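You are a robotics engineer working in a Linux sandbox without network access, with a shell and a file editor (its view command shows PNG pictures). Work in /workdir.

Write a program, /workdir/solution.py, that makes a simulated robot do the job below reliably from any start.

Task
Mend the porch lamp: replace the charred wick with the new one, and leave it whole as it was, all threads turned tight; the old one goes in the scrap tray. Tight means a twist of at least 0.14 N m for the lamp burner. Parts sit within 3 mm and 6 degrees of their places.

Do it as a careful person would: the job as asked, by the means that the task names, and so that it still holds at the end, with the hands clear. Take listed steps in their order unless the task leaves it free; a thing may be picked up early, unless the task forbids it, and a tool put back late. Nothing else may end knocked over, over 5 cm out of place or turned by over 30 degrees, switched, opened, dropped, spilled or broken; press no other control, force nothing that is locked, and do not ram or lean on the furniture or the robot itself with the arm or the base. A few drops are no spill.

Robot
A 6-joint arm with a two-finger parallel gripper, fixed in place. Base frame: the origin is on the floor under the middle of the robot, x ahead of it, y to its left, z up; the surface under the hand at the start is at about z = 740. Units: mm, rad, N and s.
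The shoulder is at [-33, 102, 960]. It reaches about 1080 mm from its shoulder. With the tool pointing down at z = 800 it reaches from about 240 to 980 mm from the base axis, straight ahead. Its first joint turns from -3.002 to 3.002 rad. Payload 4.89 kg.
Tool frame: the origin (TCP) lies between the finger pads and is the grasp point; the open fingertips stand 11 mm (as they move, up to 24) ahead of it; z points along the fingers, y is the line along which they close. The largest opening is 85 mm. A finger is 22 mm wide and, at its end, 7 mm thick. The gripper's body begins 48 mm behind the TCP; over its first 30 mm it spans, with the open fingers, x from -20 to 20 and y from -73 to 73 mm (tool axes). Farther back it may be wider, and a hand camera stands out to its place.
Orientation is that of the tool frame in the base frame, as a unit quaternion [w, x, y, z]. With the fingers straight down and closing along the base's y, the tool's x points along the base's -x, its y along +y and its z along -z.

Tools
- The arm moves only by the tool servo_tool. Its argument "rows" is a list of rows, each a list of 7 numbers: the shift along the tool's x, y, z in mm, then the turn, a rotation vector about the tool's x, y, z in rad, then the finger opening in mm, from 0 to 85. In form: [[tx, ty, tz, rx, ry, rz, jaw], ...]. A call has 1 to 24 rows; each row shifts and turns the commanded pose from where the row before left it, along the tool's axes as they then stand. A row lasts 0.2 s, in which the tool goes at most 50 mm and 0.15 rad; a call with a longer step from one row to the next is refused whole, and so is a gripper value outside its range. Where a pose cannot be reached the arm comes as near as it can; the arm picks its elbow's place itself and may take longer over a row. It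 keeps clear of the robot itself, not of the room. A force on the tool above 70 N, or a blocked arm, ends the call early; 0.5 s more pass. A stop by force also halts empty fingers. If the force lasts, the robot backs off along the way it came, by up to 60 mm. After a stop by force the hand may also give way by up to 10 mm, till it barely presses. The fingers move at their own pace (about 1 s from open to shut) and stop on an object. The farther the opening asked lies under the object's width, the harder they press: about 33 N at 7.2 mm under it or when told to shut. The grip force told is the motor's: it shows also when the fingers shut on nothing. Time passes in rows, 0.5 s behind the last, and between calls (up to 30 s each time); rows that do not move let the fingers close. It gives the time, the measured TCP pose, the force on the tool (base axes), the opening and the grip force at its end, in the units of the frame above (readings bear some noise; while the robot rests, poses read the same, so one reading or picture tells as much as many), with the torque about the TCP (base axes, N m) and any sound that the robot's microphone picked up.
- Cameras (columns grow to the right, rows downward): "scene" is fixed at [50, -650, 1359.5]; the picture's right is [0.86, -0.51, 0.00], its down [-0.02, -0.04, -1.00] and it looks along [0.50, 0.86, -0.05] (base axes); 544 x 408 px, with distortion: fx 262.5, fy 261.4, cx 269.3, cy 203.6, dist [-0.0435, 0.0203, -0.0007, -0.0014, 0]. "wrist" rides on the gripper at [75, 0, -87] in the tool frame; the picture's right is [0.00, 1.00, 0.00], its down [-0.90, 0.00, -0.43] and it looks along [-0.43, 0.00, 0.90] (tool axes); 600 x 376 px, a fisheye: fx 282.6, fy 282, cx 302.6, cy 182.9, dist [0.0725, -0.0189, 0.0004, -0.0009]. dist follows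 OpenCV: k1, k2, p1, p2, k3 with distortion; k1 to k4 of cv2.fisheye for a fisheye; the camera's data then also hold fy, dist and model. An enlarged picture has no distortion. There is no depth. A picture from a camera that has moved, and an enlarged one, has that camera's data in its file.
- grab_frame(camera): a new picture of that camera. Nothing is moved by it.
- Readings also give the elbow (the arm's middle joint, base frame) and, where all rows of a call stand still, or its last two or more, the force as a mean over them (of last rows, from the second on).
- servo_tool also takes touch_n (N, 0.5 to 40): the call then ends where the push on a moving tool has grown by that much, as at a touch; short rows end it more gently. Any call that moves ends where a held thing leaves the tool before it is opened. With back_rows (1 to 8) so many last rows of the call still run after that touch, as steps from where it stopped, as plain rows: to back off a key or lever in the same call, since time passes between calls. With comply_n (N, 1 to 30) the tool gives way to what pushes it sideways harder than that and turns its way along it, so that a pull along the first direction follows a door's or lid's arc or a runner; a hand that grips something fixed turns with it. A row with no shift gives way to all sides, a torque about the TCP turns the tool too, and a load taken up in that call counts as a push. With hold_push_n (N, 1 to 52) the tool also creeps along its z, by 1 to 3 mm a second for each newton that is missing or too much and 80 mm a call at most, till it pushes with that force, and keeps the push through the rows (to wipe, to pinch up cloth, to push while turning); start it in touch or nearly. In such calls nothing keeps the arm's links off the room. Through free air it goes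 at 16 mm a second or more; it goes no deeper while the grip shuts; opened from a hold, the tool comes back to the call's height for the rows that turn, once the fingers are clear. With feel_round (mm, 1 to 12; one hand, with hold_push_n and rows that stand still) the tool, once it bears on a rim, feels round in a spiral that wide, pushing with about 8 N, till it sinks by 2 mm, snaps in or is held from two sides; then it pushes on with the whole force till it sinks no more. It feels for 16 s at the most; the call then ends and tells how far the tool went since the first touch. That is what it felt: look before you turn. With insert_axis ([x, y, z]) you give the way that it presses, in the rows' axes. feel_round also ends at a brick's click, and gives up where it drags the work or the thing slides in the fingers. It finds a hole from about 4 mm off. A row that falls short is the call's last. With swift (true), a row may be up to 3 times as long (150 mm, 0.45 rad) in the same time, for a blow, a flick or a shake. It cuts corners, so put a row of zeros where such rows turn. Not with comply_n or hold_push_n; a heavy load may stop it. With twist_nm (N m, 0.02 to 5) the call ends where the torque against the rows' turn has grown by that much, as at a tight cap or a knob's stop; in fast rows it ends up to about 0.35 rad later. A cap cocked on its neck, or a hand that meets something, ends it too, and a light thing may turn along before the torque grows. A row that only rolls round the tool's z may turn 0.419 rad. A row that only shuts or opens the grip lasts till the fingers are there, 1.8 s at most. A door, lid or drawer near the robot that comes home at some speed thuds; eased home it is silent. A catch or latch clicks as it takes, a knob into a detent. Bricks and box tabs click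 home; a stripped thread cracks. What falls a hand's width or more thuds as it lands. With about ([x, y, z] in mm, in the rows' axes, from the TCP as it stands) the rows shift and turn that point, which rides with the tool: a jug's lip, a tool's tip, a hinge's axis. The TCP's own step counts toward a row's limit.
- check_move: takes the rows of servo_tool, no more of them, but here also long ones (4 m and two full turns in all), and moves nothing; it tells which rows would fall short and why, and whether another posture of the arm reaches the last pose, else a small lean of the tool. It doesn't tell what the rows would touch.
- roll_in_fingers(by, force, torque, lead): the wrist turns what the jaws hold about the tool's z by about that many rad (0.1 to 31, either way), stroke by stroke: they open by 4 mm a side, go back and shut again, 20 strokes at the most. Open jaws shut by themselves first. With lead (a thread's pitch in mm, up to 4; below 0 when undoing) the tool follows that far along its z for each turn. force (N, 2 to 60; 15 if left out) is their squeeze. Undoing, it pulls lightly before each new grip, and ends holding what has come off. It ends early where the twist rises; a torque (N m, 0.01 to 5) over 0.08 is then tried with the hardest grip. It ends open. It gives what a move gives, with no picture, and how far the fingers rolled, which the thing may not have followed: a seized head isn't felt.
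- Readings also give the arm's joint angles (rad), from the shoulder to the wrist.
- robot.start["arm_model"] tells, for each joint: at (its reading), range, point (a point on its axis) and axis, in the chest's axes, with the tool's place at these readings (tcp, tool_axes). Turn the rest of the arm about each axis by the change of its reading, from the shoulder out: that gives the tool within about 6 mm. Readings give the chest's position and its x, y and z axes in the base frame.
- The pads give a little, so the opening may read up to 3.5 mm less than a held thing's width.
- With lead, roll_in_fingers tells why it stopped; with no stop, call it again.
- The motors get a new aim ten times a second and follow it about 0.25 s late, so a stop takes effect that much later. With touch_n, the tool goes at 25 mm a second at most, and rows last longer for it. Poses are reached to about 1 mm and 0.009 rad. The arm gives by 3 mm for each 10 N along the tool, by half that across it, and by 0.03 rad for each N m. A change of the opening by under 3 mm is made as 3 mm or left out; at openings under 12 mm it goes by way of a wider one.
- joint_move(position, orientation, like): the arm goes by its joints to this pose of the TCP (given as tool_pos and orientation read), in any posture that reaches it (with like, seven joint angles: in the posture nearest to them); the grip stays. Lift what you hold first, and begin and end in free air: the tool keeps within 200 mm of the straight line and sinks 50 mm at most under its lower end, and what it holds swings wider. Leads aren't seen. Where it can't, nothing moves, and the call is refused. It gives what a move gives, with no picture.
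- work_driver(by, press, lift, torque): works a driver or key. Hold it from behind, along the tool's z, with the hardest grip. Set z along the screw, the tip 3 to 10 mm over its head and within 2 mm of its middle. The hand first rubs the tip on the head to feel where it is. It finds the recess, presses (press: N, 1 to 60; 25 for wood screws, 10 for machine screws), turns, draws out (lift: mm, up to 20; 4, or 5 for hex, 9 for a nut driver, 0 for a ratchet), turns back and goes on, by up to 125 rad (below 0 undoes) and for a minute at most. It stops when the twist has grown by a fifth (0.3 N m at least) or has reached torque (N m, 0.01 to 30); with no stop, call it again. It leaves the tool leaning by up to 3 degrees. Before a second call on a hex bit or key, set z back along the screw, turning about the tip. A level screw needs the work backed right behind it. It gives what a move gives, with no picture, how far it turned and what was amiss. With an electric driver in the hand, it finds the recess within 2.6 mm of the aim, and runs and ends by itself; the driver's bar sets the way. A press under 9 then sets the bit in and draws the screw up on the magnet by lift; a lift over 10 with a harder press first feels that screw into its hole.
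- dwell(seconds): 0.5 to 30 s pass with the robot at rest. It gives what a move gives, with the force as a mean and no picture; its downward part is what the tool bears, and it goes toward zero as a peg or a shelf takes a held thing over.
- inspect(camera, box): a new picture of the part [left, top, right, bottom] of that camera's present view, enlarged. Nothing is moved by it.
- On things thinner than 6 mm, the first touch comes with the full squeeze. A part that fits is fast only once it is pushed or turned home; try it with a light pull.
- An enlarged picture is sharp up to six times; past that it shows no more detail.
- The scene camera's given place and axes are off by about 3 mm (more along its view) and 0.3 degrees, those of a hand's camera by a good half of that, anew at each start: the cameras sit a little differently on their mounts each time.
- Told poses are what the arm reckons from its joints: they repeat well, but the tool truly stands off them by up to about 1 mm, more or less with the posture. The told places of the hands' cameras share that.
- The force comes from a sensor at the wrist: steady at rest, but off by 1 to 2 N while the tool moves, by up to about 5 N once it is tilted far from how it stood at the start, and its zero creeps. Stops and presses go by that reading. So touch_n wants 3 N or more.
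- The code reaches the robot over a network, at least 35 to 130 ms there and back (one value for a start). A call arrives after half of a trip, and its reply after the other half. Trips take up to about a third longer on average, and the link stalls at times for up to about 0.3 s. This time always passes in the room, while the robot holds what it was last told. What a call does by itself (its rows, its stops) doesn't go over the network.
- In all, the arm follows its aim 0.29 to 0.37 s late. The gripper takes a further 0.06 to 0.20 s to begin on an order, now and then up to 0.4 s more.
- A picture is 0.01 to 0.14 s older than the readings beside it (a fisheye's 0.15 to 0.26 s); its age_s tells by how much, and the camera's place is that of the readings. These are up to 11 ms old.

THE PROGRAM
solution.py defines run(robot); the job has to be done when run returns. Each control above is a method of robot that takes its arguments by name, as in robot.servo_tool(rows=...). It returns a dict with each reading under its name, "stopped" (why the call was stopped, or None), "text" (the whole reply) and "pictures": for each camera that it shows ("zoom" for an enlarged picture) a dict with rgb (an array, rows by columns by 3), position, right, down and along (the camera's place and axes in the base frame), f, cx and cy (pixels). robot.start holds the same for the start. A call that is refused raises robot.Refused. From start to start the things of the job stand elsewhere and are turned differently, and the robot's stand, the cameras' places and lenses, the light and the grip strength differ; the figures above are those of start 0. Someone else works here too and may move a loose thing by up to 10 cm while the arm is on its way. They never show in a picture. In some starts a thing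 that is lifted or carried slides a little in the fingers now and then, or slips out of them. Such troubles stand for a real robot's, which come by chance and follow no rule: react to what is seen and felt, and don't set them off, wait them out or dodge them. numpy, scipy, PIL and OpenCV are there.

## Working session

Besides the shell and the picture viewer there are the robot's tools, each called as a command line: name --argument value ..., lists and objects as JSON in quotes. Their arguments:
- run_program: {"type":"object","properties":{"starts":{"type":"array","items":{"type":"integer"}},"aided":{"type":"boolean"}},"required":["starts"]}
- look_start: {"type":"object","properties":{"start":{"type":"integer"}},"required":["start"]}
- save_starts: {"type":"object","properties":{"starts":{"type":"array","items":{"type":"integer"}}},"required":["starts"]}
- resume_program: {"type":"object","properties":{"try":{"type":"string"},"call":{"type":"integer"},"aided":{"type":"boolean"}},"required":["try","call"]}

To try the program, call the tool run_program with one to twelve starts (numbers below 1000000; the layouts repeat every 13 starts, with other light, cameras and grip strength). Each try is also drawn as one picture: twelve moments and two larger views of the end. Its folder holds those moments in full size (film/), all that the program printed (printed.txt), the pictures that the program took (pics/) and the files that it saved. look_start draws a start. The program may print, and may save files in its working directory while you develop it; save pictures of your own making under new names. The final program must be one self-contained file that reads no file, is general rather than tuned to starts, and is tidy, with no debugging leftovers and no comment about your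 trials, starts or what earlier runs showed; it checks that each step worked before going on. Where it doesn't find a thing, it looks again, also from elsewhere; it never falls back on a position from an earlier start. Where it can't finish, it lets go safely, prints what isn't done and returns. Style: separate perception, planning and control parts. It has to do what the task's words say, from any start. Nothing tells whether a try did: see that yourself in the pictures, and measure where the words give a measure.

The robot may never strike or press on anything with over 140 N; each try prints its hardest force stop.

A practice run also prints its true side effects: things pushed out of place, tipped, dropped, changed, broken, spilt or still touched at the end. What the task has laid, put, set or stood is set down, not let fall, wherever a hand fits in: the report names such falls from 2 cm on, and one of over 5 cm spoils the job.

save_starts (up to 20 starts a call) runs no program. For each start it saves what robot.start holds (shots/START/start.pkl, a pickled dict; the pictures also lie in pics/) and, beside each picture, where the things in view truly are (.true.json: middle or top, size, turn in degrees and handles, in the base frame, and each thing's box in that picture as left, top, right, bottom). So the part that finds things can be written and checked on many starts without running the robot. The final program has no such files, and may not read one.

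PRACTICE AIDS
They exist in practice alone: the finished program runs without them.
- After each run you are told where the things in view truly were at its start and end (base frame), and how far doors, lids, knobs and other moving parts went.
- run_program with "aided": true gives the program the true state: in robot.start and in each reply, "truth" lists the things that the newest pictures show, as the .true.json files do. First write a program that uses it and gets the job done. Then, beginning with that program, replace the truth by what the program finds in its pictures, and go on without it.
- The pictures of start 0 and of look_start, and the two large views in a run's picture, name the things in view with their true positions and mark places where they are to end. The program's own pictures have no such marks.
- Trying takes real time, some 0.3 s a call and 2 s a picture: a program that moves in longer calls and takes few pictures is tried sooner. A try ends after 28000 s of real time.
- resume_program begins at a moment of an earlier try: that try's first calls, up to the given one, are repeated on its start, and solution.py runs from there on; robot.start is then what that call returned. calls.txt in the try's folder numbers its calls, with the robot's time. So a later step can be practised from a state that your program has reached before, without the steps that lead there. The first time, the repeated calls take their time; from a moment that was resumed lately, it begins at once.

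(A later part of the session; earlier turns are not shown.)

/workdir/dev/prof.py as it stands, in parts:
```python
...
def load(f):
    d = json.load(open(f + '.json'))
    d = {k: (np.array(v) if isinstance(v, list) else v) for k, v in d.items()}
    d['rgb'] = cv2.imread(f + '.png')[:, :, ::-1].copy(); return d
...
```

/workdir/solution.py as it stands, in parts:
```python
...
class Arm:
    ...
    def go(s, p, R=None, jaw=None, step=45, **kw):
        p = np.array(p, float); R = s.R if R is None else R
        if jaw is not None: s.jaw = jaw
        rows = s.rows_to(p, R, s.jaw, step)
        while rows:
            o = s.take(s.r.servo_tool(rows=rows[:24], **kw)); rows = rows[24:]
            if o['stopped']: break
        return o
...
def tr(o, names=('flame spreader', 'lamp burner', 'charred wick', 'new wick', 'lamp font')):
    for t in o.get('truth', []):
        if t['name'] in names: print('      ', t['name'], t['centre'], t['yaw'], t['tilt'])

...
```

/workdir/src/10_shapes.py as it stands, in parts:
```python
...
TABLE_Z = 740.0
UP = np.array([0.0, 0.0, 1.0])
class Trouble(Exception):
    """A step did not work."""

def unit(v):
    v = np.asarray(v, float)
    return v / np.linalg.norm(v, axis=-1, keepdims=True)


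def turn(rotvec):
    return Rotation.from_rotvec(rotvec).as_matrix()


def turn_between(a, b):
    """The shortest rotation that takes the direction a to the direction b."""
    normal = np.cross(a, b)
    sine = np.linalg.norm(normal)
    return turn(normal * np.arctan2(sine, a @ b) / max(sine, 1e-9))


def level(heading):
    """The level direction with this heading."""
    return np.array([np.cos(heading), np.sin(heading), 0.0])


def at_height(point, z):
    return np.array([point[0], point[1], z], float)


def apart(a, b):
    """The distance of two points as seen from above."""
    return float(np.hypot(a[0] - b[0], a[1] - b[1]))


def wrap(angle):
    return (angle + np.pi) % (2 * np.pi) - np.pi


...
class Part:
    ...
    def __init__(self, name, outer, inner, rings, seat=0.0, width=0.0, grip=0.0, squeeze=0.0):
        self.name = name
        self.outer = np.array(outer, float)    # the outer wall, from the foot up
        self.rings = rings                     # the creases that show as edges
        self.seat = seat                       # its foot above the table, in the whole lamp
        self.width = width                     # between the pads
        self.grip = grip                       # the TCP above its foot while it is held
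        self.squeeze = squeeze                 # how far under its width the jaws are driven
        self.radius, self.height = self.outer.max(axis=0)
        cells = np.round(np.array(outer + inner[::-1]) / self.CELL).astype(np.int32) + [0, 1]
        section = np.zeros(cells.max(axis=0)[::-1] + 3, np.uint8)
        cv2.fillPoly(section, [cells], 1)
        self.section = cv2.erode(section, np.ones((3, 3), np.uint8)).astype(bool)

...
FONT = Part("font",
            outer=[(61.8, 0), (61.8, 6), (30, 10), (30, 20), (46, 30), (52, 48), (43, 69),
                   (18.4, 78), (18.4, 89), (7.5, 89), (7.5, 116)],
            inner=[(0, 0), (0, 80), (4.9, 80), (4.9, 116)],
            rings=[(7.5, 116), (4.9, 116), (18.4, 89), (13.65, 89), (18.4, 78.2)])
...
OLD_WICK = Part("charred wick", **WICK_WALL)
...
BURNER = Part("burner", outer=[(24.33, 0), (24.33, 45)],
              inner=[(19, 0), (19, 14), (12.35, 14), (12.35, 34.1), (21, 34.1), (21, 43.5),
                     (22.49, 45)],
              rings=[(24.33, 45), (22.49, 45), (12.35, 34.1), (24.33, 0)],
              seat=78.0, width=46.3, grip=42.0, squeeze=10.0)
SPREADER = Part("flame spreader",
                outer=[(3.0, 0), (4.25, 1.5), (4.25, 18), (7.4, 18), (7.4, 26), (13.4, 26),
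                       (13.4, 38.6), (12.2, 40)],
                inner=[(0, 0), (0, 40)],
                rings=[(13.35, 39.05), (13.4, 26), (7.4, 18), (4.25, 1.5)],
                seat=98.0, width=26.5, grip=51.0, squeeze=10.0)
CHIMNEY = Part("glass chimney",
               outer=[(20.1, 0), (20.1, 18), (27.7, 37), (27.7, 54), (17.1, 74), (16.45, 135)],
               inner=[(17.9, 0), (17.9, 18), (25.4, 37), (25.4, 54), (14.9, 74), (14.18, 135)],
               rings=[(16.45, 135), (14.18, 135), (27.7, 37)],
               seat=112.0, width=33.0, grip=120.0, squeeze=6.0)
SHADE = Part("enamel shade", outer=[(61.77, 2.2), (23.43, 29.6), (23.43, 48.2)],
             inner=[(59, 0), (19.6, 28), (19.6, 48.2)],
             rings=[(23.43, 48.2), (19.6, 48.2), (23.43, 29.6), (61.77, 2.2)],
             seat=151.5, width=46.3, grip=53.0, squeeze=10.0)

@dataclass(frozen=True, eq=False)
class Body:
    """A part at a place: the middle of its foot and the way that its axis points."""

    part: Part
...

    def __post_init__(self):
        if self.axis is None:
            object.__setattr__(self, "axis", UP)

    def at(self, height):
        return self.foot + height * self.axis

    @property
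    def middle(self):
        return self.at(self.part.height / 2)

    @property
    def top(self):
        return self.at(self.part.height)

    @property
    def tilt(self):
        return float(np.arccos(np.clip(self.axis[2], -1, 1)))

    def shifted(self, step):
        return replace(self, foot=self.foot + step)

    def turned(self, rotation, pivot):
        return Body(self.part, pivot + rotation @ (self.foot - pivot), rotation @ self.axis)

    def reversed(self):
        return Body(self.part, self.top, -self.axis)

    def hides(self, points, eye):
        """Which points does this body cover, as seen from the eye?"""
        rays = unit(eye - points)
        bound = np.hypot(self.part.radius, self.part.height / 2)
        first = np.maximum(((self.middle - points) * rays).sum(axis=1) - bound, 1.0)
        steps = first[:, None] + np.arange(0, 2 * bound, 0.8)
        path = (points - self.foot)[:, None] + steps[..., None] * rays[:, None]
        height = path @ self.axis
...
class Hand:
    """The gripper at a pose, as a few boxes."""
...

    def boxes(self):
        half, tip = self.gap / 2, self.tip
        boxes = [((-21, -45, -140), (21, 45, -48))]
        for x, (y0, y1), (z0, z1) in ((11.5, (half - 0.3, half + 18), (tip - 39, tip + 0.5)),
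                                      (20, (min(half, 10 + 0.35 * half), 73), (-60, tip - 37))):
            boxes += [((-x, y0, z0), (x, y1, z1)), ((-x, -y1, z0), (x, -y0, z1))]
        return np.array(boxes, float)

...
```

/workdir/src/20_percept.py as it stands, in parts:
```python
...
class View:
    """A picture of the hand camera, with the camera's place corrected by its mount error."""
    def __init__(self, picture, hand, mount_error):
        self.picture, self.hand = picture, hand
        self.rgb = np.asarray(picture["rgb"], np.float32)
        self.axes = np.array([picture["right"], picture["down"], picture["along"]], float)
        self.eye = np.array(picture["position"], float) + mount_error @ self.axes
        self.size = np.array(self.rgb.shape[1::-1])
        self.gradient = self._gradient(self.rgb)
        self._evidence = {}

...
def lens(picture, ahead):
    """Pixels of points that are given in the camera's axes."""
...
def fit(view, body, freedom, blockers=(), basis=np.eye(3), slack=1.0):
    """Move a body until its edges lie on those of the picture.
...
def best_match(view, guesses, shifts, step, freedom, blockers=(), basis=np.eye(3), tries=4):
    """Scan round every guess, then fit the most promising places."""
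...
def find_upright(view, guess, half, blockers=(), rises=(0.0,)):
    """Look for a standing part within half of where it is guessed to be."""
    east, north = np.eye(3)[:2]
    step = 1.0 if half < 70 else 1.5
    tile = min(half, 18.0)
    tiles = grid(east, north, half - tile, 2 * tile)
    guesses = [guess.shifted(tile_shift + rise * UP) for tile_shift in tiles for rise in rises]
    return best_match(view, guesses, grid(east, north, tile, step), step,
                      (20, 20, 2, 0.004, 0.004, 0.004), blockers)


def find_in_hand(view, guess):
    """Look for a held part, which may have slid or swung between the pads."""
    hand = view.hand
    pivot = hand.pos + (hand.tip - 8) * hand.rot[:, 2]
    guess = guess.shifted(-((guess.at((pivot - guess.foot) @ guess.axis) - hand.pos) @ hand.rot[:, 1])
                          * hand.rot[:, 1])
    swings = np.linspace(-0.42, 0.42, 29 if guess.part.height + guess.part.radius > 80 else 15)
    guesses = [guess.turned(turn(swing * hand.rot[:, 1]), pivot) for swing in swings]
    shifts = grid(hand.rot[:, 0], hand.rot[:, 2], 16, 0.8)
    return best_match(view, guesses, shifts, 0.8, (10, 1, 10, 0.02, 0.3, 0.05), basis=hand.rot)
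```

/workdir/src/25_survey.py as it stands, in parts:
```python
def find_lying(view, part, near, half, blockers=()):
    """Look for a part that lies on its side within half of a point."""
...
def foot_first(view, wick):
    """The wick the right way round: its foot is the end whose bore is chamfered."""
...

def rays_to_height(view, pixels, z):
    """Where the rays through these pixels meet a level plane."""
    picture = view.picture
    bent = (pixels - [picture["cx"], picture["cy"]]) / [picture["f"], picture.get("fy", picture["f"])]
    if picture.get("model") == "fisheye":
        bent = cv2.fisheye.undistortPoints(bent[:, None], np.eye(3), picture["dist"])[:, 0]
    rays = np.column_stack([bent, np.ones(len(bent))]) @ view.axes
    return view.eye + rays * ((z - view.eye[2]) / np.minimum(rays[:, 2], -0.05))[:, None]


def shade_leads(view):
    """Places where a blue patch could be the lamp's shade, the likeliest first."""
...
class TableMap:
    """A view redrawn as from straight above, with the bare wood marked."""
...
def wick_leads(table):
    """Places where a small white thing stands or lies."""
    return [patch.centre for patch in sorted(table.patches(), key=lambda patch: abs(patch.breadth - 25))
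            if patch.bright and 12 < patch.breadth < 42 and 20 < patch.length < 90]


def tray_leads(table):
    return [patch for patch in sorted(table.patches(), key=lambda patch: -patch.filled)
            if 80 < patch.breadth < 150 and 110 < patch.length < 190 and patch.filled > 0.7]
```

```bash
cd /workdir; python3 - <<'E'
s=open('src/10_shapes.py').read()
s=s.replace('''        self.rings = rings ''','''        self.inner = np.array(inner, float)    # the inner wall, likewise
        self.rings = rings ''')
open('src/10_shapes.py','w').write(s)
E
python3 dev/t3.py | sed 's/np.float64//g'
```

```text
-- 0 -50.0
 shade [8, 144] shade [9, 144] wick [4]  tray [(12, 139, 115, 130, (0.89))] 0.25
   close tray [(7, 140, 109, 129, (0.95))] close wick [4]
    new wick foot [410.69 829.66 740.24] axis [ 0.001 -0.     1.   ] sup 0.23 view 1.00 | new wick foot [395.   817.67 750.73] axis [0.7   0.714 0.002] sup 0.82 view 1.00 0.12 0.38
    axis [0.7  0.71 0.  ]
-- 1 -49.0
 shade [269, 26] shade [14] wick [589, 16, 482]  tray [(15, 139, 119, 131, (0.87))] 0.22
   close tray [(6, 142, 113, 131, (0.93))] close wick [12]
    new wick foot [414.65 733.93 751.6 ] axis [-0.     0.001  1.   ] sup 0.96 view 1.00 | new wick foot [408.08 749.03 750.46] axis [ 0.938 -0.348  0.001] sup 0.61 view 1.00 0.12 0.37
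    axis [-0.  0.  1.]
-- 2 -21.0
 shade [7] shade [13] wick [13, 1012]  tray [(9, 138, 113, 159, (0.86))] 0.2
   close tray [(8, 142, 111, 159, (0.94))] close wick [7]
    new wick foot [317.98 853.46 745.11] axis [-0.    -0.001  1.   ] sup 0.99 view 1.00 | new wick foot [308.56 864.75 750.61] axis [ 0.983 -0.186 -0.001] sup 0.60 view 1.00 0.12 0.37
    axis [-0. -0.  1.]
-- 3 -24.0
 shade [29] shade [12, 74] wick [18]  tray [(8, 140, 110, 156, (0.91))] 0.23
   close tray [(7, 144, 113, 156, (0.93))] close wick [10]
    new wick foot [382.69 731.12 746.69] axis [ 0.001 -0.001  1.   ] sup 0.93 view 1.00 | new wick foot [375.04 745.04 750.63] axis [ 0.954 -0.301 -0.002] sup 0.60 view 1.00 0.11 0.38
    axis [ 0. -0.  1.]
-- 4 -47.0
 shade [34] shade [15] wick [391, 2]  tray [(10, 137, 108, 133, (0.92))] 0.19
   close tray [(7, 139, 111, 133, (0.93))] close wick [4]
    new wick foot [415.65 815.2  740.01] axis [ 0.001 -0.001  1.   ] sup 0.30 view 1.00 | new wick foot [405.28 799.6  750.14] axis [0.539 0.842 0.003] sup 0.77 view 1.00 0.11 0.37
    axis [0.54 0.84 0.  ]
-- 5 -33.0
 shade [18, 256] shade [11, 217] wick [16]  tray [(14, 139, 108, 147, (0.9)), (431, 145, 100, 0, (0.76))] 0.19
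   close tray [(8, 140, 108, 147, (0.95))] close wick [13]
    new wick foot [465.65 733.26 749.18] axis [-0.  0.  1.] sup 0.95 view 1.00 | new wick foot [482.85 737.49 750.61] axis [-0.812  0.584 -0.001] sup 0.61 view 1.00 0.09 0.38
    axis [-0.  0.  1.]
-- 6 -53.0
 shade [15] shade [15, 95] wick [16]  tray [(8, 139, 111, 127, (0.9))] 0.19
   close tray [(4, 139, 108, 127, (0.95))] close wick [10]
    new wick foot [341.35 805.79 748.79] axis [-0.001  0.     1.   ] sup 1.00 view 1.00 | new wick foot [333.3  820.67 750.56] axis [ 0.97  -0.242 -0.   ] sup 0.61 view 1.00 0.12 0.38
    axis [-0.  0.  1.]
-- 7 -15.0
 shade [142, 9] shade [5, 171] wick [13]  tray [(13, 138, 115, 166, (0.83))] 0.18
   close tray [(9, 142, 112, 165, (0.93))] close wick [16]
    new wick foot [375.47 848.96 750.02] axis [ 0.    -0.001  1.   ] sup 0.93 view 1.00 | new wick foot [367.98 865.   750.63] axis [ 0.962 -0.275 -0.002] sup 0.61 view 1.00 0.11 0.39
    axis [ 0. -0.  1.]
-- 8 -43.0
 shade [10, 121] shade [7, 126] wick [18]  tray [(16, 137, 112, 137, (0.87))] 0.19
   close tray [(10, 140, 109, 137, (0.95))] close wick [9]
    new wick foot [530.96 757.88 741.02] axis [-0.    -0.001  1.   ] sup 0.89 view 1.00 | new wick foot [523.44 768.88 750.5 ] axis [ 0.907 -0.422  0.001] sup 0.60 view 1.00 0.12 0.37
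    axis [-0. -0.  1.]
-- 9 -57.0
 shade [14] shade [13, 200] wick [23]  tray [(13, 137, 109, 124, (0.79))] 0.19
   close tray [(7, 140, 109, 122, (0.94))] close wick [14]
    new wick foot [500.13 766.94 745.9 ] axis [0.    0.001 1.   ] sup 0.97 view 1.00 | new wick foot [514.55 766.9  750.47] axis [-0.81   0.587 -0.   ] sup 0.56 view 1.00 0.11 0.39
    axis [0. 0. 1.]
-- 10 -46.0
 shade [19, 144] shade [11, 113] wick [25, 416]  tray [(12, 137, 110, 135, (0.9))] 0.19
   close tray [(9, 142, 110, 134, (0.95))] close wick [13]
    new wick foot [416.79 809.84 751.88] axis [ 0.001 -0.001  1.   ] sup 0.91 view 1.00 | new wick foot [413.22 836.63 750.64] axis [ 0.949 -0.315 -0.002] sup 0.43 view 1.00 0.13 0.36
    axis [ 0. -0.  1.]
-- 11 -77.0
 shade [12, 199] shade [11, 186] wick [628, 13, 555]  tray [(10, 139, 120, 102, (0.88))] 0.21
   close tray [(3, 140, 114, 103, (0.92))] close wick [11]
    new wick foot [346.01 659.25 748.9 ] axis [-0.001  0.     1.   ] sup 0.97 view 1.00 | new wick foot [338.89 674.4  750.56] axis [ 0.951 -0.311  0.   ] sup 0.57 view 1.00 0.09 0.38
    axis [-0.  0.  1.]
```

```bash
cd /workdir; cat > src/30_plan.py <<'E'

# ======================================================================================
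# Planning: what is where, where things are to go, and how the hand gets there
# ======================================================================================

DOWN = np.diag([-1.0, 1.0, -1.0])
HEADING_RANGE = (-2.85, 2.45)     # what the last joint allows, measured from the bearing


def tool_down(heading, lean=0.0, roll=0.0):
    """Fingers down, the camera behind them; lean tips the fingers toward the heading."""
    return Rotation.from_euler("ZYX", [heading, -lean, roll]).as_matrix() @ DOWN


class Workspace:
    """The arm's reach."""

    SPAN, SIDE_OFFSET, WRIST_LINK, TOOL_LENGTH = 817.0, 134.0, 100.0, 242.0

    def __init__(self, start):
        self.shoulder = np.add(start["arm_model"]["point"][0], start["chest position"])

    def bearing(self, point):
        return float(np.arctan2(point[1] - self.shoulder[1], point[0] - self.shoulder[0]))

    def polar(self, bearing, radius, z):
        return at_height(self.shoulder, z) + radius * level(bearing)

    def angles(self, pos, rot):
        """Heading, lean and roll; the heading is counted on as the last joint turns."""
        heading, pitch, roll = Rotation.from_matrix(rot @ DOWN).as_euler("ZYX")
        middle = self.bearing(pos) + np.mean(HEADING_RANGE)
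        return np.array([middle + wrap(heading - middle), -pitch, roll])

    def spare(self, pos, rot):
        """How much farther the arm could stretch than it has to for this pose."""
        wrist = pos - self.TOOL_LENGTH * rot[:, 2]
        radius = max(apart(wrist, self.shoulder), 2 * self.SIDE_OFFSET)
        outward = level(self.bearing(wrist) - np.arcsin(self.SIDE_OFFSET / radius))
        link = self.WRIST_LINK * unit([-rot[2, 2], rot[:, 2] @ outward])
        offset = wrist - self.shoulder
        return self.SPAN - np.hypot(offset @ outward - link[0], offset[2] - link[1])

    def clamp(self, pos, rot):
        """The place nearest to pos, toward the base, that the arm reaches."""
        for _ in range(3):
            pos = pos + min(self.spare(pos, rot) - 6, 0.0) * level(self.bearing(pos))
        return pos

    def lean_for(self, pos):
        """The least lean of the hand with which the arm reaches this place at ease."""
        for lean in np.arange(0.0, 0.5, 0.025):
            if self.spare(pos, tool_down(self.bearing(pos), lean)) > 14:
                break
        return lean


class World:
    """Where everything was last seen."""

    def __init__(self, foot):
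        self.font = Body(FONT, foot)
        self.places = {part: self.seated(part) for part in (OLD_WICK, *STACK)}
        self.tray = None
        self.spots = {}     # where each part is to wait
        self.site = None    # where a part that is not upright is turned over

    def seated(self, part):
        return Body(part, self.font.at(part.seat))

    def on_lamp(self, body):
        return apart(body.foot, self.font.foot) < 10 and body.foot[2] > TABLE_Z + 60

    def fitted(self):
        return [body for body in self.places.values() if self.on_lamp(body)]

    def bodies(self, but=None):
        return [body for body in (self.font, *self.places.values()) if body.part is not but]

    def move_lamp(self, foot):
        step = at_height(foot - self.font.foot, 0.0)
        self.places.update({body.part: body.shifted(step) for body in self.fitted()})
        self.font = self.font.shifted(step)

    def note(self, body):
        """Take in a sighting. A part that is high above the table tells where the lamp is."""
        if body.part is FONT or body.foot[2] > TABLE_Z + 60:
            self.move_lamp(body.foot)
        if body.part is not FONT:
            self.places[body.part] = body

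    def in_tray(self, body):
        offset = (body.middle - self.tray.centre) @ turn(self.tray.heading * UP)
        return abs(offset[0]) < TRAY_INSIDE[0] / 2 and abs(offset[1]) < TRAY_INSIDE[1] / 2

    def ceiling(self, start, end, reach):
        """The height of the tallest thing within reach of a straight way."""
        return max([TABLE_Z + 30] + [body.highest for body in self.bodies()
                                     if off_line(body.middle, start, end) < reach + body.spread])

    def clearance(self, hand, but=None):
        """The least gap between the hand, as it comes down, and the things round it."""
        return min([np.inf] + [apart(centre, body.middle) - radius - body.spread
                               for centre, radius in hand.spheres() for body in self.bodies(but)
                               if centre[2] - radius < body.highest + 5])


def off_line(points, start, end):
    """The distance of points from a stretch of line, as seen from above."""
    way, offsets = (end - start)[:2], (points - start)[..., :2]
    share = np.clip(offsets @ way / (way @ way + 1e-9), 0, 1)
    return np.linalg.norm(offsets - share[..., None] * way, axis=-1)


SITE_HEADING = 0.35               # of the turning site's lane, measured from the bearing
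SITE_LEANS = (np.pi / 6, -np.pi / 3)


def lay_out(world, table, workspace):
    """Choose the turning site, with a free lane for the hand, and a spot for each part."""
    points, room = table.points[::4, ::4].reshape(-1, 3), table.room()[::4, ::4].ravel()
    offsets = points - workspace.shoulder
    radius = np.hypot(offsets[:, 0], offsets[:, 1])
    from_lamp = off_line(points, world.font.foot, world.font.foot)
    usable = (radius > 430) & (radius < 760) & (from_lamp > 170)

    def best(merit):
        merit = np.where(usable & (room > 50), merit, -np.inf)
        if not np.isfinite(merit.max()):
            raise Trouble("no free place on the table")
        return at_height(points[merit.argmax()], TABLE_Z)

    def lane(site):
        ahead = level(workspace.bearing(site) + SITE_HEADING)
        return site - 110 * ahead, site + 260 * ahead

    lamp_to_lane = np.array([off_line(world.font.foot, *lane(point)) if fits else 0.0
                             for point, fits in zip(points, usable)])
    world.site = best(np.minimum(room, 100) + np.minimum(lamp_to_lane, 280)
                      - 0.5 * abs(radius - 540) - 0.05 * from_lamp)
    free = off_line(points, *lane(world.site))
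    for part in (SPREADER, BURNER, SHADE, CHIMNEY):
        world.spots[part] = spot = best(np.minimum(room, 110) + 2 * np.minimum(free, 160)
                                        - 0.1 * from_lamp)
        free = np.minimum(free, off_line(points, spot, spot))


def grasp_at(body, heading, lean):
    """The hand, still open, where it takes a standing or lying part."""
    part, rot = body.part, tool_down(heading, lean)
    closed = Hand(np.zeros(3), rot, part.width)
    if body.lying or body.axis[2] < 0:
        contact = body.at(part.grip - 17)
        depth = max((TABLE_Z + 2 - closed.lowest - contact[2]) / np.cos(lean), 0.0)
    else:
        contact, depth = body.at(part.grip - 12 + 11 * np.sin(abs(lean))), 12.0
    return Hand(contact - depth * rot[:, 2], rot, part.width + 22)


def plan_grasp(world, workspace, body, lean):
    """Of the headings that the part allows, take one that keeps the hand clear of other things."""
    bearing = workspace.bearing(body.middle)
    if body.lying:
        along = np.arctan2(body.axis[1], body.axis[0]) - bearing
        turns = [wrap(along), wrap(along + np.pi)]
    else:
        turns = np.linspace(-1.8, 1.8, 13)
    hands = {turned: grasp_at(body, bearing + turned, lean)
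             for turned in turns if HEADING_RANGE[0] < turned < HEADING_RANGE[1]}
    return hands[max(hands, key=lambda turned: min(world.clearance(hands[turned], body.part), 25)
                     - 8 * abs(turned))]


def upright_pose(load, foot, heading):
    """The pose of the hand that stands its load (a body in tool axes) upright at foot."""
    rot = tool_down(heading)
    rot = turn_between(rot @ load.axis, UP) @ rot
    return foot - rot @ load.foot, rot
E
cat > src/40_control.py <<'E'

# ======================================================================================
# Control: the arm, the jaws and the hand camera
# ======================================================================================

class Arm:
    """Moves the hand in base coordinates and keeps track of what it holds."""

    GIVE = 0.3    # mm for each newton along the tool

    def __init__(self, robot):
        self.robot = robot
        self.workspace = Workspace(robot.start)
        self.jaw = 85.0
        self.load = None                  # the held body, in tool axes
        self.mount_error = np.zeros(3)
        self._read(robot.start)
        self._lens = picture = robot.start["pictures"]["wrist"]
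        self._camera_axes = np.array([picture[way] for way in ("right", "down", "along")]) @ self.rot

    def _read(self, reply):
        self.pos = np.array(reply["tool_pos"], float)
        self.rot = Rotation.from_quat(np.roll(reply["orientation"], -1)).as_matrix()
        self.gap = float(reply["finger_gap"])
        self.force = np.array(reply.get("mean force", reply["wrist_force"]), float)
        self.twist = float(reply["moment"][2])

    @property
    def hand(self):
        return Hand(self.pos, self.rot, self.gap)

    @property
    def angles(self):
        return self.workspace.angles(self.pos, self.rot)

    @property
    def held(self):
        return Body(self.load.part, self.pos + self.rot @ self.load.foot, self.rot @ self.load.axis)

    def hold(self, body):
        self.load = Body(body.part, (body.foot - self.pos) @ self.rot, body.axis @ self.rot)

    def hang(self, rot):
        """How far the fingers or their load reach below the TCP with the hand turned so."""
        lows = [Hand(np.zeros(3), rot, min(self.gap, self.jaw)).lowest]
        if self.load:
            lows.append(self.load.turned(rot, np.zeros(3)).lowest)
        return -min(lows)

    def _servo(self, rows, **options):
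        """Run rows; tells why they were stopped, if they were."""
        for first in range(0, len(rows), 24):
            reply = self.robot.servo_tool(
                rows=[[*map(float, row), float(self.jaw)] for row in rows[first:first + 24]], **options)
            self._read(reply)
            if self.load and self.gap < self.jaw + 2:
                lost, self.load = self.held, None
                raise Slipped(lost)
            if reply["stopped"]:
                return reply["stopped"]
        return None

    def _rows(self, pos, rot, step, swing):
        start, end = self.angles, self.workspace.angles(pos, rot)
        count = int(max(np.linalg.norm(pos - self.pos) / step, np.linalg.norm(end - start) / swing)) + 1
        rots = [tool_down(*angles) for angles in np.linspace(start, end, count + 1)]
        return [[*((pos - self.pos) / count @ before),
                 *Rotation.from_matrix(before.T @ after).as_rotvec()]
                for before, after in zip(rots, rots[1:])]

    def move(self, pos, rot=None, step=35.0):
        """Go straight through free air."""
        rows = self._rows(pos, self.rot if rot is None else rot, step, 0.13)
        stopped = self._servo(rows + [[0.0] * 6])
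        if stopped or np.linalg.norm(pos - self.pos) > 6:
            raise Trouble(f"the hand did not get to {pos.round()}: {stopped or 'out of reach'}")

    def rise(self, z, step=20.0):
        if z > self.pos[2]:
            self.move(self.workspace.clamp(at_height(self.pos, z), self.rot), step=step)

    def settle(self, pos):
        """Take out the last of the sideways error."""
        for _ in range(3):
            if apart(pos, self.pos) < 0.45:
                return
            self.move(pos)

    def feel(self, pos, step, force):
        """Go straight, slowly, until something is touched; tells whether it was."""
        return self._servo(self._rows(pos, self.rot, step, 0.1), touch_n=force) is not None

    def rest(self):
        """Stand still, for a steady reading of the force."""
        self._servo([[0.0] * 6] * 3)
        return self.force

    def ease_off(self, free_force):
        """Rise until the hand barely presses."""
        push = (self.rest() - free_force)[2]
        if push > 2:
            self._servo([[*((push - 1) * self.GIVE * UP @ self.rot), 0.0, 0.0, 0.0]])

    def set_jaw(self, opening):
        self.load, self.jaw = None, float(np.clip(opening, 0, 85))
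        self._servo([[0.0] * 6] * 2)

    def grip(self, body):
        part = body.part
        self.set_jaw(part.width - part.squeeze)
        if not -3 < self.gap - part.width < 4:
            self.set_jaw(part.width + 22)
            raise Trouble(f"the jaws did not close on the {part.name}")
        self.hold(body)

    def release(self):
        self.set_jaw(self.load.part.width + 18)

    def roll(self, angle, lead=0.0, step=0.3, **options):
        """Turn about the tool's axis and advance by lead for each turn; tells of a stop."""
        count = int(abs(angle) / step) + 1
        row = [0.0, 0.0, lead * angle / (2 * np.pi * count), 0.0, 0.0, angle / count]
        return self._servo([row] * count, **options) is not None

    def look(self):
        self.rest()
        picture = self.robot.grab_frame(camera="wrist")["pictures"]["wrist"]
        return View(picture, self.hand, self.mount_error)

    def zoom(self, point, radius):
        """An enlarged picture of what lies within radius of a point."""
        self.rest()
        axes = self._camera_axes @ self.rot.T
        ahead = axes @ (point - self.pos - self.rot @ Hand.CAMERA) - self.mount_error
        size = np.array(self._lens["rgb"].shape[1::-1])
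        half = np.clip(self._lens["f"] * np.arctan2(radius, np.linalg.norm(ahead)), 45, 165)
        centre = np.clip(lens(self._lens, ahead), half, size - half)
        box = [int(edge) for edge in (*(centre - half), *(centre + half))]
        picture = self.robot.inspect(camera="wrist", box=box)["pictures"]["zoom"]
        return View(picture, self.hand, self.mount_error)
E
python3 - <<'E'
s=open('/workdir/src/10_shapes.py').read()
s=s.replace('''def unit(v):''','''class Slipped(Trouble):
    """A part has left the fingers."""

    def __init__(self, body):
        super().__init__(f"the {body.part.name} slipped out of the fingers")
        self.body = body


def unit(v):''')
s=s.replace('''

@dataclass(frozen=True, eq=False)
class Body:''','''STACK = (BURNER, SPREADER, CHIMNEY, SHADE)    # what sits above the wick, from the bottom up
THREAD_PITCH = 3.0
TRAY_INSIDE = (116.0, 86.0)
TRAY_FLOOR = 4.0
BOARD_HEIGHT = 9.0


@dataclass(frozen=True, eq=False)
class Body:''')
s=s.replace('''    @property
    def tilt(self):
        return float(np.arccos(np.clip(self.axis[2], -1, 1)))
''','''    @property
    def upright(self):
        return self.axis[2] > 0.9

    @property
    def lying(self):
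        return abs(self.axis[2]) <= 0.9

    @property
    def lowest(self):
        return self.foot[2] + (self.part.outer @ [-np.hypot(*self.axis[:2]), self.axis[2]]).min()

    @property
    def highest(self):
        return self.foot[2] + (self.part.outer @ [np.hypot(*self.axis[:2]), self.axis[2]]).max()

    @property
    def spread(self):
        """Its radius about its middle, as seen from above."""
        return np.hypot(self.part.radius, np.hypot(*self.axis[:2]) * self.part.height / 2)
''')
s=s.replace('''    def boxes(self):''','''    @property
    def lowest(self):
        return self.pos[2] + self.rot[2] @ [0, 0, self.tip] - abs(self.rot[2]) @ [11, self.gap / 2 + 7, 0]

    def spheres(self):
        """Centres and radii of balls round the fingers, the knuckles, the palm and the camera."""
        balls = [((0, 0, -95), 48), (self.CAMERA, 35)]
        for side in (-1, 1):
            balls += [((0, side * (self.gap / 2 + 7), self.tip - 13), 14), ((0, side * 52, -35), 26)]
        return [(self.pos + self.rot @ centre, radius) for centre, radius in balls]

    def boxes(self):''')
open('/workdir/src/10_shapes.py','w').write(s)
E
```

```text
(no output)
```

```bash
cd /workdir; python3 - <<'E'
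s=open('src/20_percept.py').read()
s=s.replace("(20, 20, 2, 0.004, 0.004, 0.004), blockers)","(20, 20, 0.3, 0.004, 0.004, 0.004), blockers)")
s=s.replace('''    swings = np.linspace(-0.42''','''    unmoved = fit(view, guess, (2, 1, 0.3, 0.02, 0.02, 0.02), basis=hand.rot, slack=1.5)
    swings = np.linspace(-0.42''')
s=s.replace('''    return best_match(view, guesses, shifts, 0.8, (10, 1, 10, 0.02, 0.3, 0.05), basis=hand.rot)
''','''    moved = best_match(view, guesses, shifts, 0.8, (10, 1, 10, 0.02, 0.3, 0.05), basis=hand.rot)
    return moved if moved.score > unmoved.score + 0.08 else unmoved
''')
s=s.replace('''@dataclass(frozen=True, eq=False)
class Sighting:''','''SURE = 0.6    # the score from which a sighting is believed


@dataclass(frozen=True, eq=False)
class Sighting:''')
s=s.rstrip('\n')+'\n\n'
open('src/20_percept.py','w').write(s)
s=open('src/25_survey.py').read()
s=s.replace('''def rays_to_height(''','''def find_loose(view, part, near, half, blockers=()):
    """Look for a part off the lamp, whichever way up it is."""
    rises = (0.0, TRAY_FLOOR, BOARD_HEIGHT) if part in (OLD_WICK, NEW_WICK) else (0.0,)
    best = find_upright(view, Body(part, at_height(near, TABLE_Z)), half, blockers, rises)
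    if best.score < 0.8:
        best = max(best, find_lying(view, part, near, min(half, 30), blockers),
                   key=lambda sighting: sighting.score)
    return replace(best, body=foot_first(view, best.body)) if part is NEW_WICK else best


def find_mount_error(views, guess, blockers):
    """The camera's offset on its mount, from views all round a part of known height."""
    slopes, values = [], []
    for view in views:
        rough = find_upright(view, guess, 15, blockers)
        sighting = fit(view, rough.body, (20, 20, 20, 0.01, 0.01, 0.01), blockers)
        if sighting.score < SURE:
            raise Trouble(f"the {guess.part.name} is not where it was")
        slopes.append(np.column_stack([np.eye(3)[:, :2], -view.axes.T]))
        values.append(sighting.body.foot - view.mount_error @ view.axes - guess.foot[2] * UP)
    return np.linalg.lstsq(np.vstack(slopes), np.hstack(values), rcond=None)[0][2:]


def rays_to_height(''')
open('src/25_survey.py','w').write(s)
s=open('src/20_percept.py').read()
s=s.replace("self.picture, self.hand = picture, hand","self.picture, self.hand, self.mount_error = picture, hand, mount_error")
open('src/20_percept.py','w').write(s)
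E
cat > src/50_job.py <<'E'

# ======================================================================================
# The job
# ======================================================================================

STROKE = np.radians(300)    # a whole number of the burner's flats
TIGHT = 0.28                # N m at the wrist, of which the thread's friction takes a little


class Job:
    def __init__(self, robot):
        self.arm = Arm(robot)
        self.workspace = self.arm.workspace
        self.world = None

    # ---- getting about ----

    def safe_height(self, start, end, rot):
        ceiling = self.world.ceiling(start, end, 85) if self.world else TABLE_Z + 270
        return ceiling + 10 + self.arm.hang(rot)

    def travel(self, pos, rot, jaw=None):
        """Up, across over everything on the way, and down."""
        arm = self.arm
        height = max(self.safe_height(arm.pos, pos, turned) for turned in (arm.rot, rot))
        arm.rise(height)
        if jaw is not None:
            arm.jaw = jaw
        above = self.workspace.clamp(at_height(pos, max(height, pos[2])), rot)
        arm.move(above, rot)
        if np.linalg.norm(above - pos) > 0.5:
            arm.move(pos, rot, step=20)

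    def hover(self, body, turned=0.0):
        """Bring the open hand above a body, to look at it."""
        height = self.world.ceiling(body.middle, body.middle, 85)
        pos = at_height(body.middle, max(height, body.highest) + 36)
        rot = tool_down(self.workspace.bearing(pos) + turned, 0.0 if turned else self.workspace.lean_for(pos))
        self.travel(self.workspace.clamp(pos, rot), rot, jaw=85.0)

    def overviews(self, bearing):
        """Wide views of the table from one place after another."""
        for aside in (0.0, 0.5, -0.5, 1.0, -1.0):
            self.travel(self.workspace.polar(bearing + aside, 480, TABLE_Z + 460),
                        tool_down(bearing + aside, 0.3))
            yield self.arm.look()

    # ---- finding things ----

    def survey(self):
        self.world = World(self.find_lamp())
        self.calibrate()
        lamp = self.world.font.foot
        lay_out(self.world, TableMap(next(self.overviews(self.workspace.bearing(lamp))), lamp, 650),
                self.workspace)
        self.world.tray = self.search_tray()
        self.world.note(self.search_table(NEW_WICK))

    def find_lamp(self):
        for view in self.overviews(self.workspace.bearing(self.arm.pos)):
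            for lead in shade_leads(view):
                shade, chimney = (Body(part, lead + part.seat * UP) for part in (SHADE, CHIMNEY))
                sighting = find_upright(self.arm.zoom(shade.middle, 120), shade, 45, [chimney])
                if sighting.score > SURE:
                    return at_height(sighting.body.foot, TABLE_Z)
        raise Trouble("the lamp was not found")

    def calibrate(self):
        """Look at the shade from three sides, to learn how the camera sits on the hand."""
        shade = self.locate(SHADE)
        views = []
        for turned in (0.0, 1.9, -1.9):
            self.hover(shade, turned)
            views.append(self.arm.zoom(shade.middle, 85))
        self.arm.mount_error = find_mount_error(views, shade, [self.world.places[CHIMNEY]])

    def search_tray(self):
        lamp = self.world.font.foot
        for view in self.overviews(self.workspace.bearing(lamp)):
            leads = [tray for tray in tray_leads(TableMap(view, lamp, 650))
                     if apart(tray.centre, self.workspace.shoulder) < 1050]
            if leads:
                return leads[0]
        raise Trouble("the scrap tray was not found")

    def search_table(self, part):
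        lamp = self.world.font.foot
        for view in self.overviews(self.workspace.bearing(lamp)):
            for lead in sorted(wick_leads(TableMap(view, lamp, 650)), key=lambda lead: apart(lead, lamp)):
                sighting = find_loose(self.arm.zoom(lead, 60), part, lead, 36, self.world.bodies(part))
                if sighting.score > SURE:
                    return sighting.body
        raise Trouble(f"the {part.name} was not found")

    def recognise(self, guess, half):
        """Look for a part within half of where it was last seen."""
        part, world = guess.part, self.world
        view = self.arm.zoom(guess.middle, max(part.radius, 0.35 * part.height) + half + 5)
        blockers = [body for body in world.bodies(part) if apart(body.middle, guess.middle) < 200]
        if self.arm.load:
            blockers.append(self.arm.held)
        if part is FONT or world.on_lamp(guess):
            return find_upright(view, guess, half, blockers)
        return find_loose(view, part, guess.middle, half, blockers)

    def locate(self, part):
        """Go and look where a part is now."""
        body = self.world.places[part]
        for _ in range(4):
            self.hover(body)
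            sighting = self.recognise(body, 18)
            if sighting.score > SURE:
                self.world.note(sighting.body)
                return sighting.body
            sighting = self.recognise(body, 126)
            body = sighting.body if sighting.score > SURE else self.search_table(part)
            self.world.note(body)
        raise Trouble(f"the {part.name} was not found")

    def check_load(self):
        """Look how the held part sits between the pads."""
        held = self.arm.held
        view = self.arm.zoom(held.middle, max(held.part.radius, 0.35 * held.part.height) + 22)
        sighting = find_in_hand(view, held)
        if sighting.score > 0.45:
            self.arm.hold(sighting.body)

    # ---- taking and setting down ----

    def take(self, body, hand):
        """Come down round a part and close on it."""
        arm = self.arm
        self.travel(at_height(hand.pos, self.safe_height(hand.pos, hand.pos, hand.rot) + 2),
                    hand.rot, hand.gap)
        if arm.feel(hand.pos, 4.0, 6.0) and arm.pos[2] > hand.pos[2] + 3:
            raise Trouble(f"something is in the way of the {body.part.name}")
        arm.settle(hand.pos)
        arm.grip(body)
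        del self.world.places[body.part]

    def lift(self):
        """Raise the held part straight up, clear of what it stood on."""
        arm = self.arm
        clear = at_height(arm.pos, self.world.ceiling(arm.pos, arm.pos, 0) + 8 + arm.hang(arm.rot))
        if clear[2] > arm.pos[2] and arm.feel(clear, 4.0, 9.0):
            raise Trouble(f"the {arm.load.part.name} does not come free")

    def pick(self, body, bound_for):
        """Take a part, with as much lean as it needs to be lifted here and lowered there."""
        height = max(self.world.ceiling(body.middle, body.middle, 0), body.highest) + 15 + body.part.grip
        lean = max(self.workspace.lean_for(at_height(body.middle, height)),
                   self.workspace.lean_for(bound_for + body.part.grip * UP))
        self.take(body, plan_grasp(self.world, self.workspace, body, lean))
        self.lift()

    def let_go(self):
        arm = self.arm
        body = self.world.places[arm.load.part] = arm.held
        arm.release()
        arm.rise(body.highest + 10 + arm.hang(arm.rot))

    def lower(self, pos, floor=TABLE_Z):
        """Lower the held part at this place until it rests on the floor there, and let go."""
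        arm = self.arm
        down = at_height(pos, floor + arm.hang(arm.rot))
        arm.move(at_height(down, min(arm.pos[2], down[2] + 45)), step=20)
        free = arm.rest()
        touched = arm.feel(down + 5 * UP, 3.0, 4.0) or arm.feel(down - 12 * UP, 1.0, 3.5)
        if not touched or abs(arm.pos[2] - down[2]) > 11:
            raise Trouble(f"the {arm.load.part.name} does not come to rest as it should")
        arm.ease_off(free)
        self.let_go()

    def stand(self, spot, floor=TABLE_Z):
        """Carry the held part to a spot and stand it there."""
        arm, heading = self.arm, self.workspace.bearing(spot)
        above = at_height(spot, self.world.ceiling(spot, spot, 85) + 20)
        self.travel(*upright_pose(arm.load, above, heading))
        self.check_load()
        pos, rot = upright_pose(arm.load, above, heading)
        arm.move(pos, rot)
        self.lower(pos, floor)

    def turn_over(self, body):
        """One move toward standing a part up: to the site, foot outward, then a quarter turn."""
        arm, site = self.arm, self.world.site
        heading = self.workspace.bearing(site) + SITE_HEADING
        skew = wrap(np.arctan2(-body.axis[1], -body.axis[0]) - heading) if body.lying else 0.0
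        if apart(body.middle, site) < 30 and abs(skew) < 0.3:
            self.take(body, grasp_at(body, heading + skew, SITE_LEANS[0]))
            arm.rise(arm.pos[2] + body.part.height + 10)
            self.check_load()
            goal = UP if body.lying else -level(heading + skew)
            rot = tool_down(heading + skew, SITE_LEANS[1])
            arm.move(arm.pos, turn_between(rot @ arm.load.axis, goal) @ rot)
            self.lower(arm.pos)
            arm.move(arm.pos + 40 * UP, tool_down(heading))
            return
        self.pick(body, site)
        now, lean, _ = arm.angles
        bearing = self.workspace.bearing(site)
        wanted = np.clip(wrap(now - skew - bearing + 0.2) - 0.2, *HEADING_RANGE) if body.lying else 0.0
        rot = tool_down(bearing + wanted, lean)
        pos = at_height(site - rot @ arm.load.middle, self.safe_height(site, site, rot))
        self.travel(pos, rot)
        self.lower(pos)

    # ---- at the lamp ----

    def sight_lamp(self):
        """With a part in hand, stop beside the lamp and look where its top is."""
        arm, world = self.arm, self.world
        for _ in range(3):
            lamp = world.font.foot
            top = next(world.places[part] for part in (CHIMNEY, BURNER, FONT)
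                       if part is FONT or part in [body.part for body in world.fitted()]
                       ) if BURNER in [body.part for body in world.fitted()] else world.font
            radius, bearing = apart(lamp, self.workspace.shoulder), self.workspace.bearing(lamp)
            beside = self.workspace.polar(bearing - (arm.load.part.radius + 50) / radius, radius,
                                          world.ceiling(lamp, lamp, 0) + 14)
            self.travel(*upright_pose(arm.load, beside, bearing))
            for half in (12, 126):
                sighting = self.recognise(top, half)
                if sighting.score > SURE:
                    world.move_lamp(sighting.body.foot)
                    if half < 20:
                        return
                    break
        raise Trouble("the lamp is not to be seen where it was")

    def insert(self):
        """Lower the held part onto the lamp's axis, down to its seat or its thread."""
        arm, world, part = self.arm, self.world, self.arm.load.part
        self.sight_lamp()
        lamp = world.font.foot
        entry = at_height(lamp, world.ceiling(lamp, lamp, 0) + 8)
        seat = world.seated(part).foot
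        allowed = 4 * THREAD_PITCH + 1.5 if part is BURNER else 3.0
        for _ in range(2):
            self.check_load()
            pos, rot = upright_pose(arm.load, entry, self.workspace.bearing(lamp))
            arm.move(pos, rot, step=20)
        arm.settle(pos)
        free = arm.rest()
        touched = arm.feel(pos + seat - entry - 8 * UP, 2.0 if part is SHADE else 1.2, 5.0)
        arm.ease_off(free)
        if not touched or not -4 < arm.held.foot[2] - seat[2] < allowed:
            self.lift()
            raise Trouble(f"the {part.name} did not go down to its seat")
        self.let_go()

    def grip_burner(self, burner, turned):
        """Close on the burner, square on its axis; tells the readings of the empty hand."""
        arm = self.arm
        hand = grasp_at(burner, self.workspace.bearing(burner.foot) + turned, 0.0)
        if np.linalg.norm(hand.pos - arm.pos) > 8:
            self.travel(at_height(hand.pos, self.safe_height(hand.pos, hand.pos, hand.rot)),
                        hand.rot, hand.gap)
            if arm.feel(hand.pos, 4.0, 6.0):
                raise Trouble("something is in the way of the lamp burner")
        else:
            arm.roll(arm.angles[0] - self.workspace.angles(hand.pos, hand.rot)[0], step=0.4)
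        arm.move(hand.pos, hand.rot)
        arm.settle(hand.pos)
        free = arm.rest(), arm.twist
        arm.grip(burner)
        return free

    def end_stroke(self, burner):
        """Open on the burner, which has stayed on the lamp's axis."""
        burner = self.world.places[BURNER] = replace(burner, foot=at_height(burner.foot, self.arm.held.foot[2]))
        self.arm.release()
        return burner

    def unscrew(self, burner):
        """Undo the burner stroke by stroke until a light pull lifts it."""
        arm = self.arm
        for _ in range(8):
            free_force, _ = self.grip_burner(burner, HEADING_RANGE[0] + 0.03)
            if arm.roll(-STROKE, THREAD_PITCH, twist_nm=1.0):
                arm.release()
                raise Trouble("the lamp burner does not turn")
            start = arm.pos
            for rise in (1.2, 2.4, 3.6):
                arm.move(start + rise * UP)
                if (free_force - arm.rest())[2] > 3.5:
                    break
            else:
                del self.world.places[BURNER]
                return self.lift()
            arm.move(start)
            burner = self.end_stroke(burner)
        raise Trouble("the lamp burner does not come off its thread")

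    def tighten(self, burner):
        """Run the burner down its thread and pull it tight."""
        arm = self.arm
        seat = self.world.seated(BURNER).foot[2]
        for _ in range(9):
            _, free_twist = self.grip_burner(burner, HEADING_RANGE[0] + 0.03 + STROKE)
            stopped = arm.roll(STROKE, step=0.2, hold_push_n=5.0, twist_nm=0.12)
            twist = 0.0
            while stopped and twist < TIGHT and arm.angles[0] > self.workspace.bearing(arm.pos) + HEADING_RANGE[0]:
                arm.roll(0.06, THREAD_PITCH)
                twist = abs(arm.twist - free_twist)
            burner = self.end_stroke(burner)
            if twist >= TIGHT:
                if burner.foot[2] > seat + 2:
                    raise Trouble("the lamp burner binds before it is down")
                return
        raise Trouble("the lamp burner does not get tight")

    # ---- the steps; each one looks, acts, and tells whether nothing was left to do ----

    def take_off(self, part):
        if not self.arm.load:
            body = self.locate(part)
            if not self.world.on_lamp(body):
                return True
            if part is BURNER:
                self.unscrew(body)
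            else:
                self.pick(body, self.world.spots[part])
        self.stand(self.world.spots[part])
        return False

    def scrap(self, part):
        world = self.world
        if not self.arm.load:
            body = self.locate(part)
            if world.in_tray(body):
                return True
            self.pick(body, world.tray.centre + 50 * UP)
        self.stand(world.tray.centre, TABLE_Z + TRAY_FLOOR)
        return False

    def put_on(self, part):
        if not self.arm.load:
            body = self.locate(part)
            if self.world.on_lamp(body):
                if part is BURNER:
                    self.tighten(body)
                return True
            if not body.upright:
                self.turn_over(body)
                return False
            self.pick(body, at_height(self.world.font.foot,
                                      self.world.ceiling(self.world.font.foot, self.world.font.foot, 0) + 20))
        self.insert()
        return False

    def persist(self, step, *parts):
        """Repeat a step until a look shows it done."""
        last = Trouble("it did not get done")
        for _ in range(9):
            try:
                if step(*parts):
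                    return
            except Trouble as trouble:
                print(f"Trying again: {trouble}.")
                last = trouble
                if isinstance(trouble, Slipped):
                    self.world.places[trouble.body.part] = trouble.body
        raise last


def run(robot):
    job = Job(robot)
    job.survey()
    for part in STACK[::-1]:
        job.persist(job.take_off, part)
    job.persist(job.scrap, OLD_WICK)
    for part in (NEW_WICK, *STACK):
        job.persist(job.put_on, part)
    job.travel(job.workspace.polar(job.workspace.bearing(job.arm.pos), 480, TABLE_Z + 400), job.arm.rot)
E
cat > dev/hook.py <<'E'


# ---------------- DEV HOOK ----------------
import pickle as _pk, time as _tm, traceback as _tb
np.set_printoptions(precision=2, suppress=True, linewidth=200)
_run = run
_LOG = []
class _Spy:
    def __init__(s, r): s.r = r; s.start = r.start; s.Refused = r.Refused; s.n = 0; s.truth = None
    def __getattr__(s, name):
        def call(**kw):
            o = getattr(s.r, name)(**kw); s.n += 1
            if name == 'servo_tool':
                rows = np.array(kw['rows']); opt = {k: v for k, v in kw.items() if k != 'rows'}
                print(f"   {s.n:3d} t{o['time']:.0f} n{len(rows)} d{rows[:, :3].sum(0).round(1)} r{rows[:, 5].sum():.2f} j{rows[-1, 6]:.0f} {opt or ''} -> {o['tool_pos']} F{o.get('mean force', o['wrist_force'])} Mz{o['moment'][2]} g{o['finger_gap']}/{o['gripper_force']} {o['stopped'] or ''}")
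            else:
                s.truth = o.get('truth'); print(f"   {s.n:3d} {name} {kw.get('box', '')}")
            return o
        return call
def _wrap(name):
    f = globals()[name]
    def g(view, *a, **k):
        t = _tm.process_time(); r = f(view, *a, **k)
        if isinstance(r, Sighting):
            b = r.body; tr = [x for x in (_S.truth or []) if x['name'] in (b.part.name, 'lamp ' + b.part.name)]
            print(f"  * {name} {b.part.name} mid {b.middle} foot_z {b.foot[2]:.1f} ax {b.axis.round(3).tolist()} sup {r.support:.2f} view {r.in_view:.2f} ({_tm.process_time() - t:.1f}s)",
                  f"tool {((b.foot - view.hand.pos) @ view.hand.rot)}" if name == 'find_in_hand' else '', f"TRUE {tr[0]['centre']} yaw {tr[0]['yaw']} tilt {tr[0]['tilt']}" if tr else '')
            _LOG.append(dict(n=_S.n, fn=name, pic={k: v for k, v in view.picture.items() if k != 'rgb'}, hand=(view.hand.pos, view.hand.rot, view.hand.gap), mount=view.mount_error, part=b.part.name, foot=b.foot, axis=b.axis, sup=r.support, in_view=r.in_view, truth=_S.truth))
        else: print('  *', name, r if not isinstance(r, Body) else r.axis)
        return r
    globals()[name] = g
for _n in ('find_upright', 'find_lying', 'find_in_hand', 'find_mount_error', 'foot_first'): _wrap(_n)
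def _trace(name):
    f = getattr(Job, name)
    def g(self, *a, **k):
        print('#', name, *[x.name if isinstance(x, Part) else x.part.name if isinstance(x, Body) else '' for x in a]); return f(self, *a, **k)
    setattr(Job, name, g)
for _n in ('take_off', 'scrap', 'put_on', 'pick', 'stand', 'turn_over', 'insert', 'unscrew', 'tighten', 'search_table', 'calibrate'): _trace(_n)
def run(robot):
    global _S
    _S = _Spy(robot)
    try: _run(_S)
    except Exception: print(_tb.format_exc())
    _pk.dump(_LOG, open('log.pkl', 'wb'))
E
cat > dev/build.sh <<'E'
#!/bin/bash
cd /workdir
cat src/*.py > solution.py
[ "$1" = dev ] && cat dev/hook.py >> solution.py
python3 -c "exec(open('solution.py').read())" && wc -l solution.py
E
chmod +x dev/build.sh; dev/build.sh dev
```

```text
1347 solution.py
```

run_program --starts '[1]' --aided true

```text
start 1: the program ran to its end; ended at 821 s after 505 calls; force stops 0; side effects: wl chimney is still touched; picture: runs/009_start1/film.png
truly, at the start (base frame, mm): lamp font middle [578.0, 670.0, 798.0], turned -39.0 degrees; new wick middle [413.0, 737.0, 770.0], turned 143.0 degrees; glass chimney middle [578.0, 670.0, 920.0], turned -39.0 degrees; enamel shade middle [578.0, 670.0, 916.0], turned -39.0 degrees; lamp burner middle [578.0, 670.0, 841.0], turned -39.0 degrees; scrap tray inside top [838.0, 421.0, 744.0], turned -49.0 degrees
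truly, at the end (base frame, mm): lamp font middle [578.0, 670.0, 798.0], turned -39.0 degrees; flame spreader middle [579.0, 669.0, 858.0], turned -44.0 degrees; glass chimney middle [580.0, 671.0, 947.0], turned -39.0 degrees; enamel shade middle [528.0, 347.0, 764.0], turned -54.0 degrees; lamp burner middle [578.0, 670.0, 841.0], turned -63.0 degrees; charred wick middle [852.0, 421.0, 765.0], turned -63.0 degrees; scrap tray inside top [838.0, 421.0, 744.0], turned -49.0 degrees; porch lamp leaflet middle [823.0, 745.0, 873.0], turned -38.0 degrees; wick board middle [447.0, 767.0, 751.0], turned -46.0 degrees; scrap tray middle [838.0, 421.0, 752.0], turned -49.0 degrees
-0.1] Mz0.0 g34.0/30.6 
   498 t807 n3 d[0. 0. 0.] r0.00 j27  -> [583.0, 672.7, 1001.0] F[0.07, -0.79, -0.13] Mz0.02 g34.0/30.4 
   499 inspect [177, 73, 420, 317]
  * find_in_hand glass chimney mid [580.1  668.83 953.34] foot_z 885.8 ax [-0.003, 0.004, 1.0] sup 0.51 view 0.95 (0.4s) tool [ -2.12  -0.79 115.24] TRUE [581.0, 671.0, 948.0] yaw -39.0 tilt 2
   500 t809 n2 d[0.2 0.2 0.3] r-0.00 j27  -> [583.0, 672.7, 1001.0] F[0.0, -0.6, 0.0] Mz0.0 g34.0/30.9 
   501 t810 n3 d[0. 0. 0.] r0.00 j27  -> [583.0, 672.7, 1001.0] F[0.03, -0.79, -0.13] Mz0.0 g34.0/31.1 
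   502 t816 n24 d[-1.6  0.1 28.6] r0.00 j27 {'touch_n': 5.0} -> [582.4, 673.3, 973.2] F[0.2, -0.9, 2.3] Mz0.01 g34.0/30.9 
   503 t817 n11 d[-0.7  0.  13.1] r0.00 j27 {'touch_n': 5.0} -> [582.3, 673.2, 973.2] F[0.4, -0.9, 1.2] Mz0.01 g34.0/30.3 stopped in row 4: the force on the tool changed by as much as was asked; the commanded pose now lies on the row's line, as far along as the tool got
   504 t819 n3 d[0. 0. 0.] r0.00 j27  -> [582.3, 673.2, 973.2] F[0.47, -0.82, 0.53] Mz0.0 g34.0/30.6 
   505 t821 n7 d[  1.7   0.1 -27.5] r0.00 j27 {'touch_n': 9.0} -> [582.4, 673.8, 1000.1] F[0.3, -0.3, -0.9] Mz-0.01 g34.0/30.6 
Trying again: the glass chimney did not go down to its seat.
Traceback (most recent call last):
  File "solution.py", line 1345, in run
    try: _run(_S)
         ~~~~^^^^
  File "solution.py", line 1302, in run
    job.persist(job.put_on, part)
    ~~~~~~~~~~~^^^^^^^^^^^^^^^^^^
  File "solution.py", line 1292, in persist
    raise last
  File "solution.py", line 1285, in persist
    if step(*parts):
       ~~~~^^^^^^^^
  File "solution.py", line 1339, in g
    print('#', name, *[x.name if isinstance(x, Part) else x.part.name if isinstance(x, Body) else '' for x in a]); return f(self, *a, **k)
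                                                                                                                          ~^^^^^^^^^^^^^^^
  File "solution.py", line 1277, in put_on
    self.insert()
    ~~~~~~~~~~~^^
  File "solution.py", line 1339, in g
    print('#', name, *[x.name if isinstance(x, Part) else x.part.name if isinstance(x, Body) else '' for x in a]); return f(self, *a, **k)
                                                                                                                          ~^^^^^^^^^^^^^^^
  File "solution.py", line 1177, in insert
    raise Trouble(f"the {part.name} did not go down to its seat")
<run_path>.Trouble: the glass chimney did not go down to its seat
```

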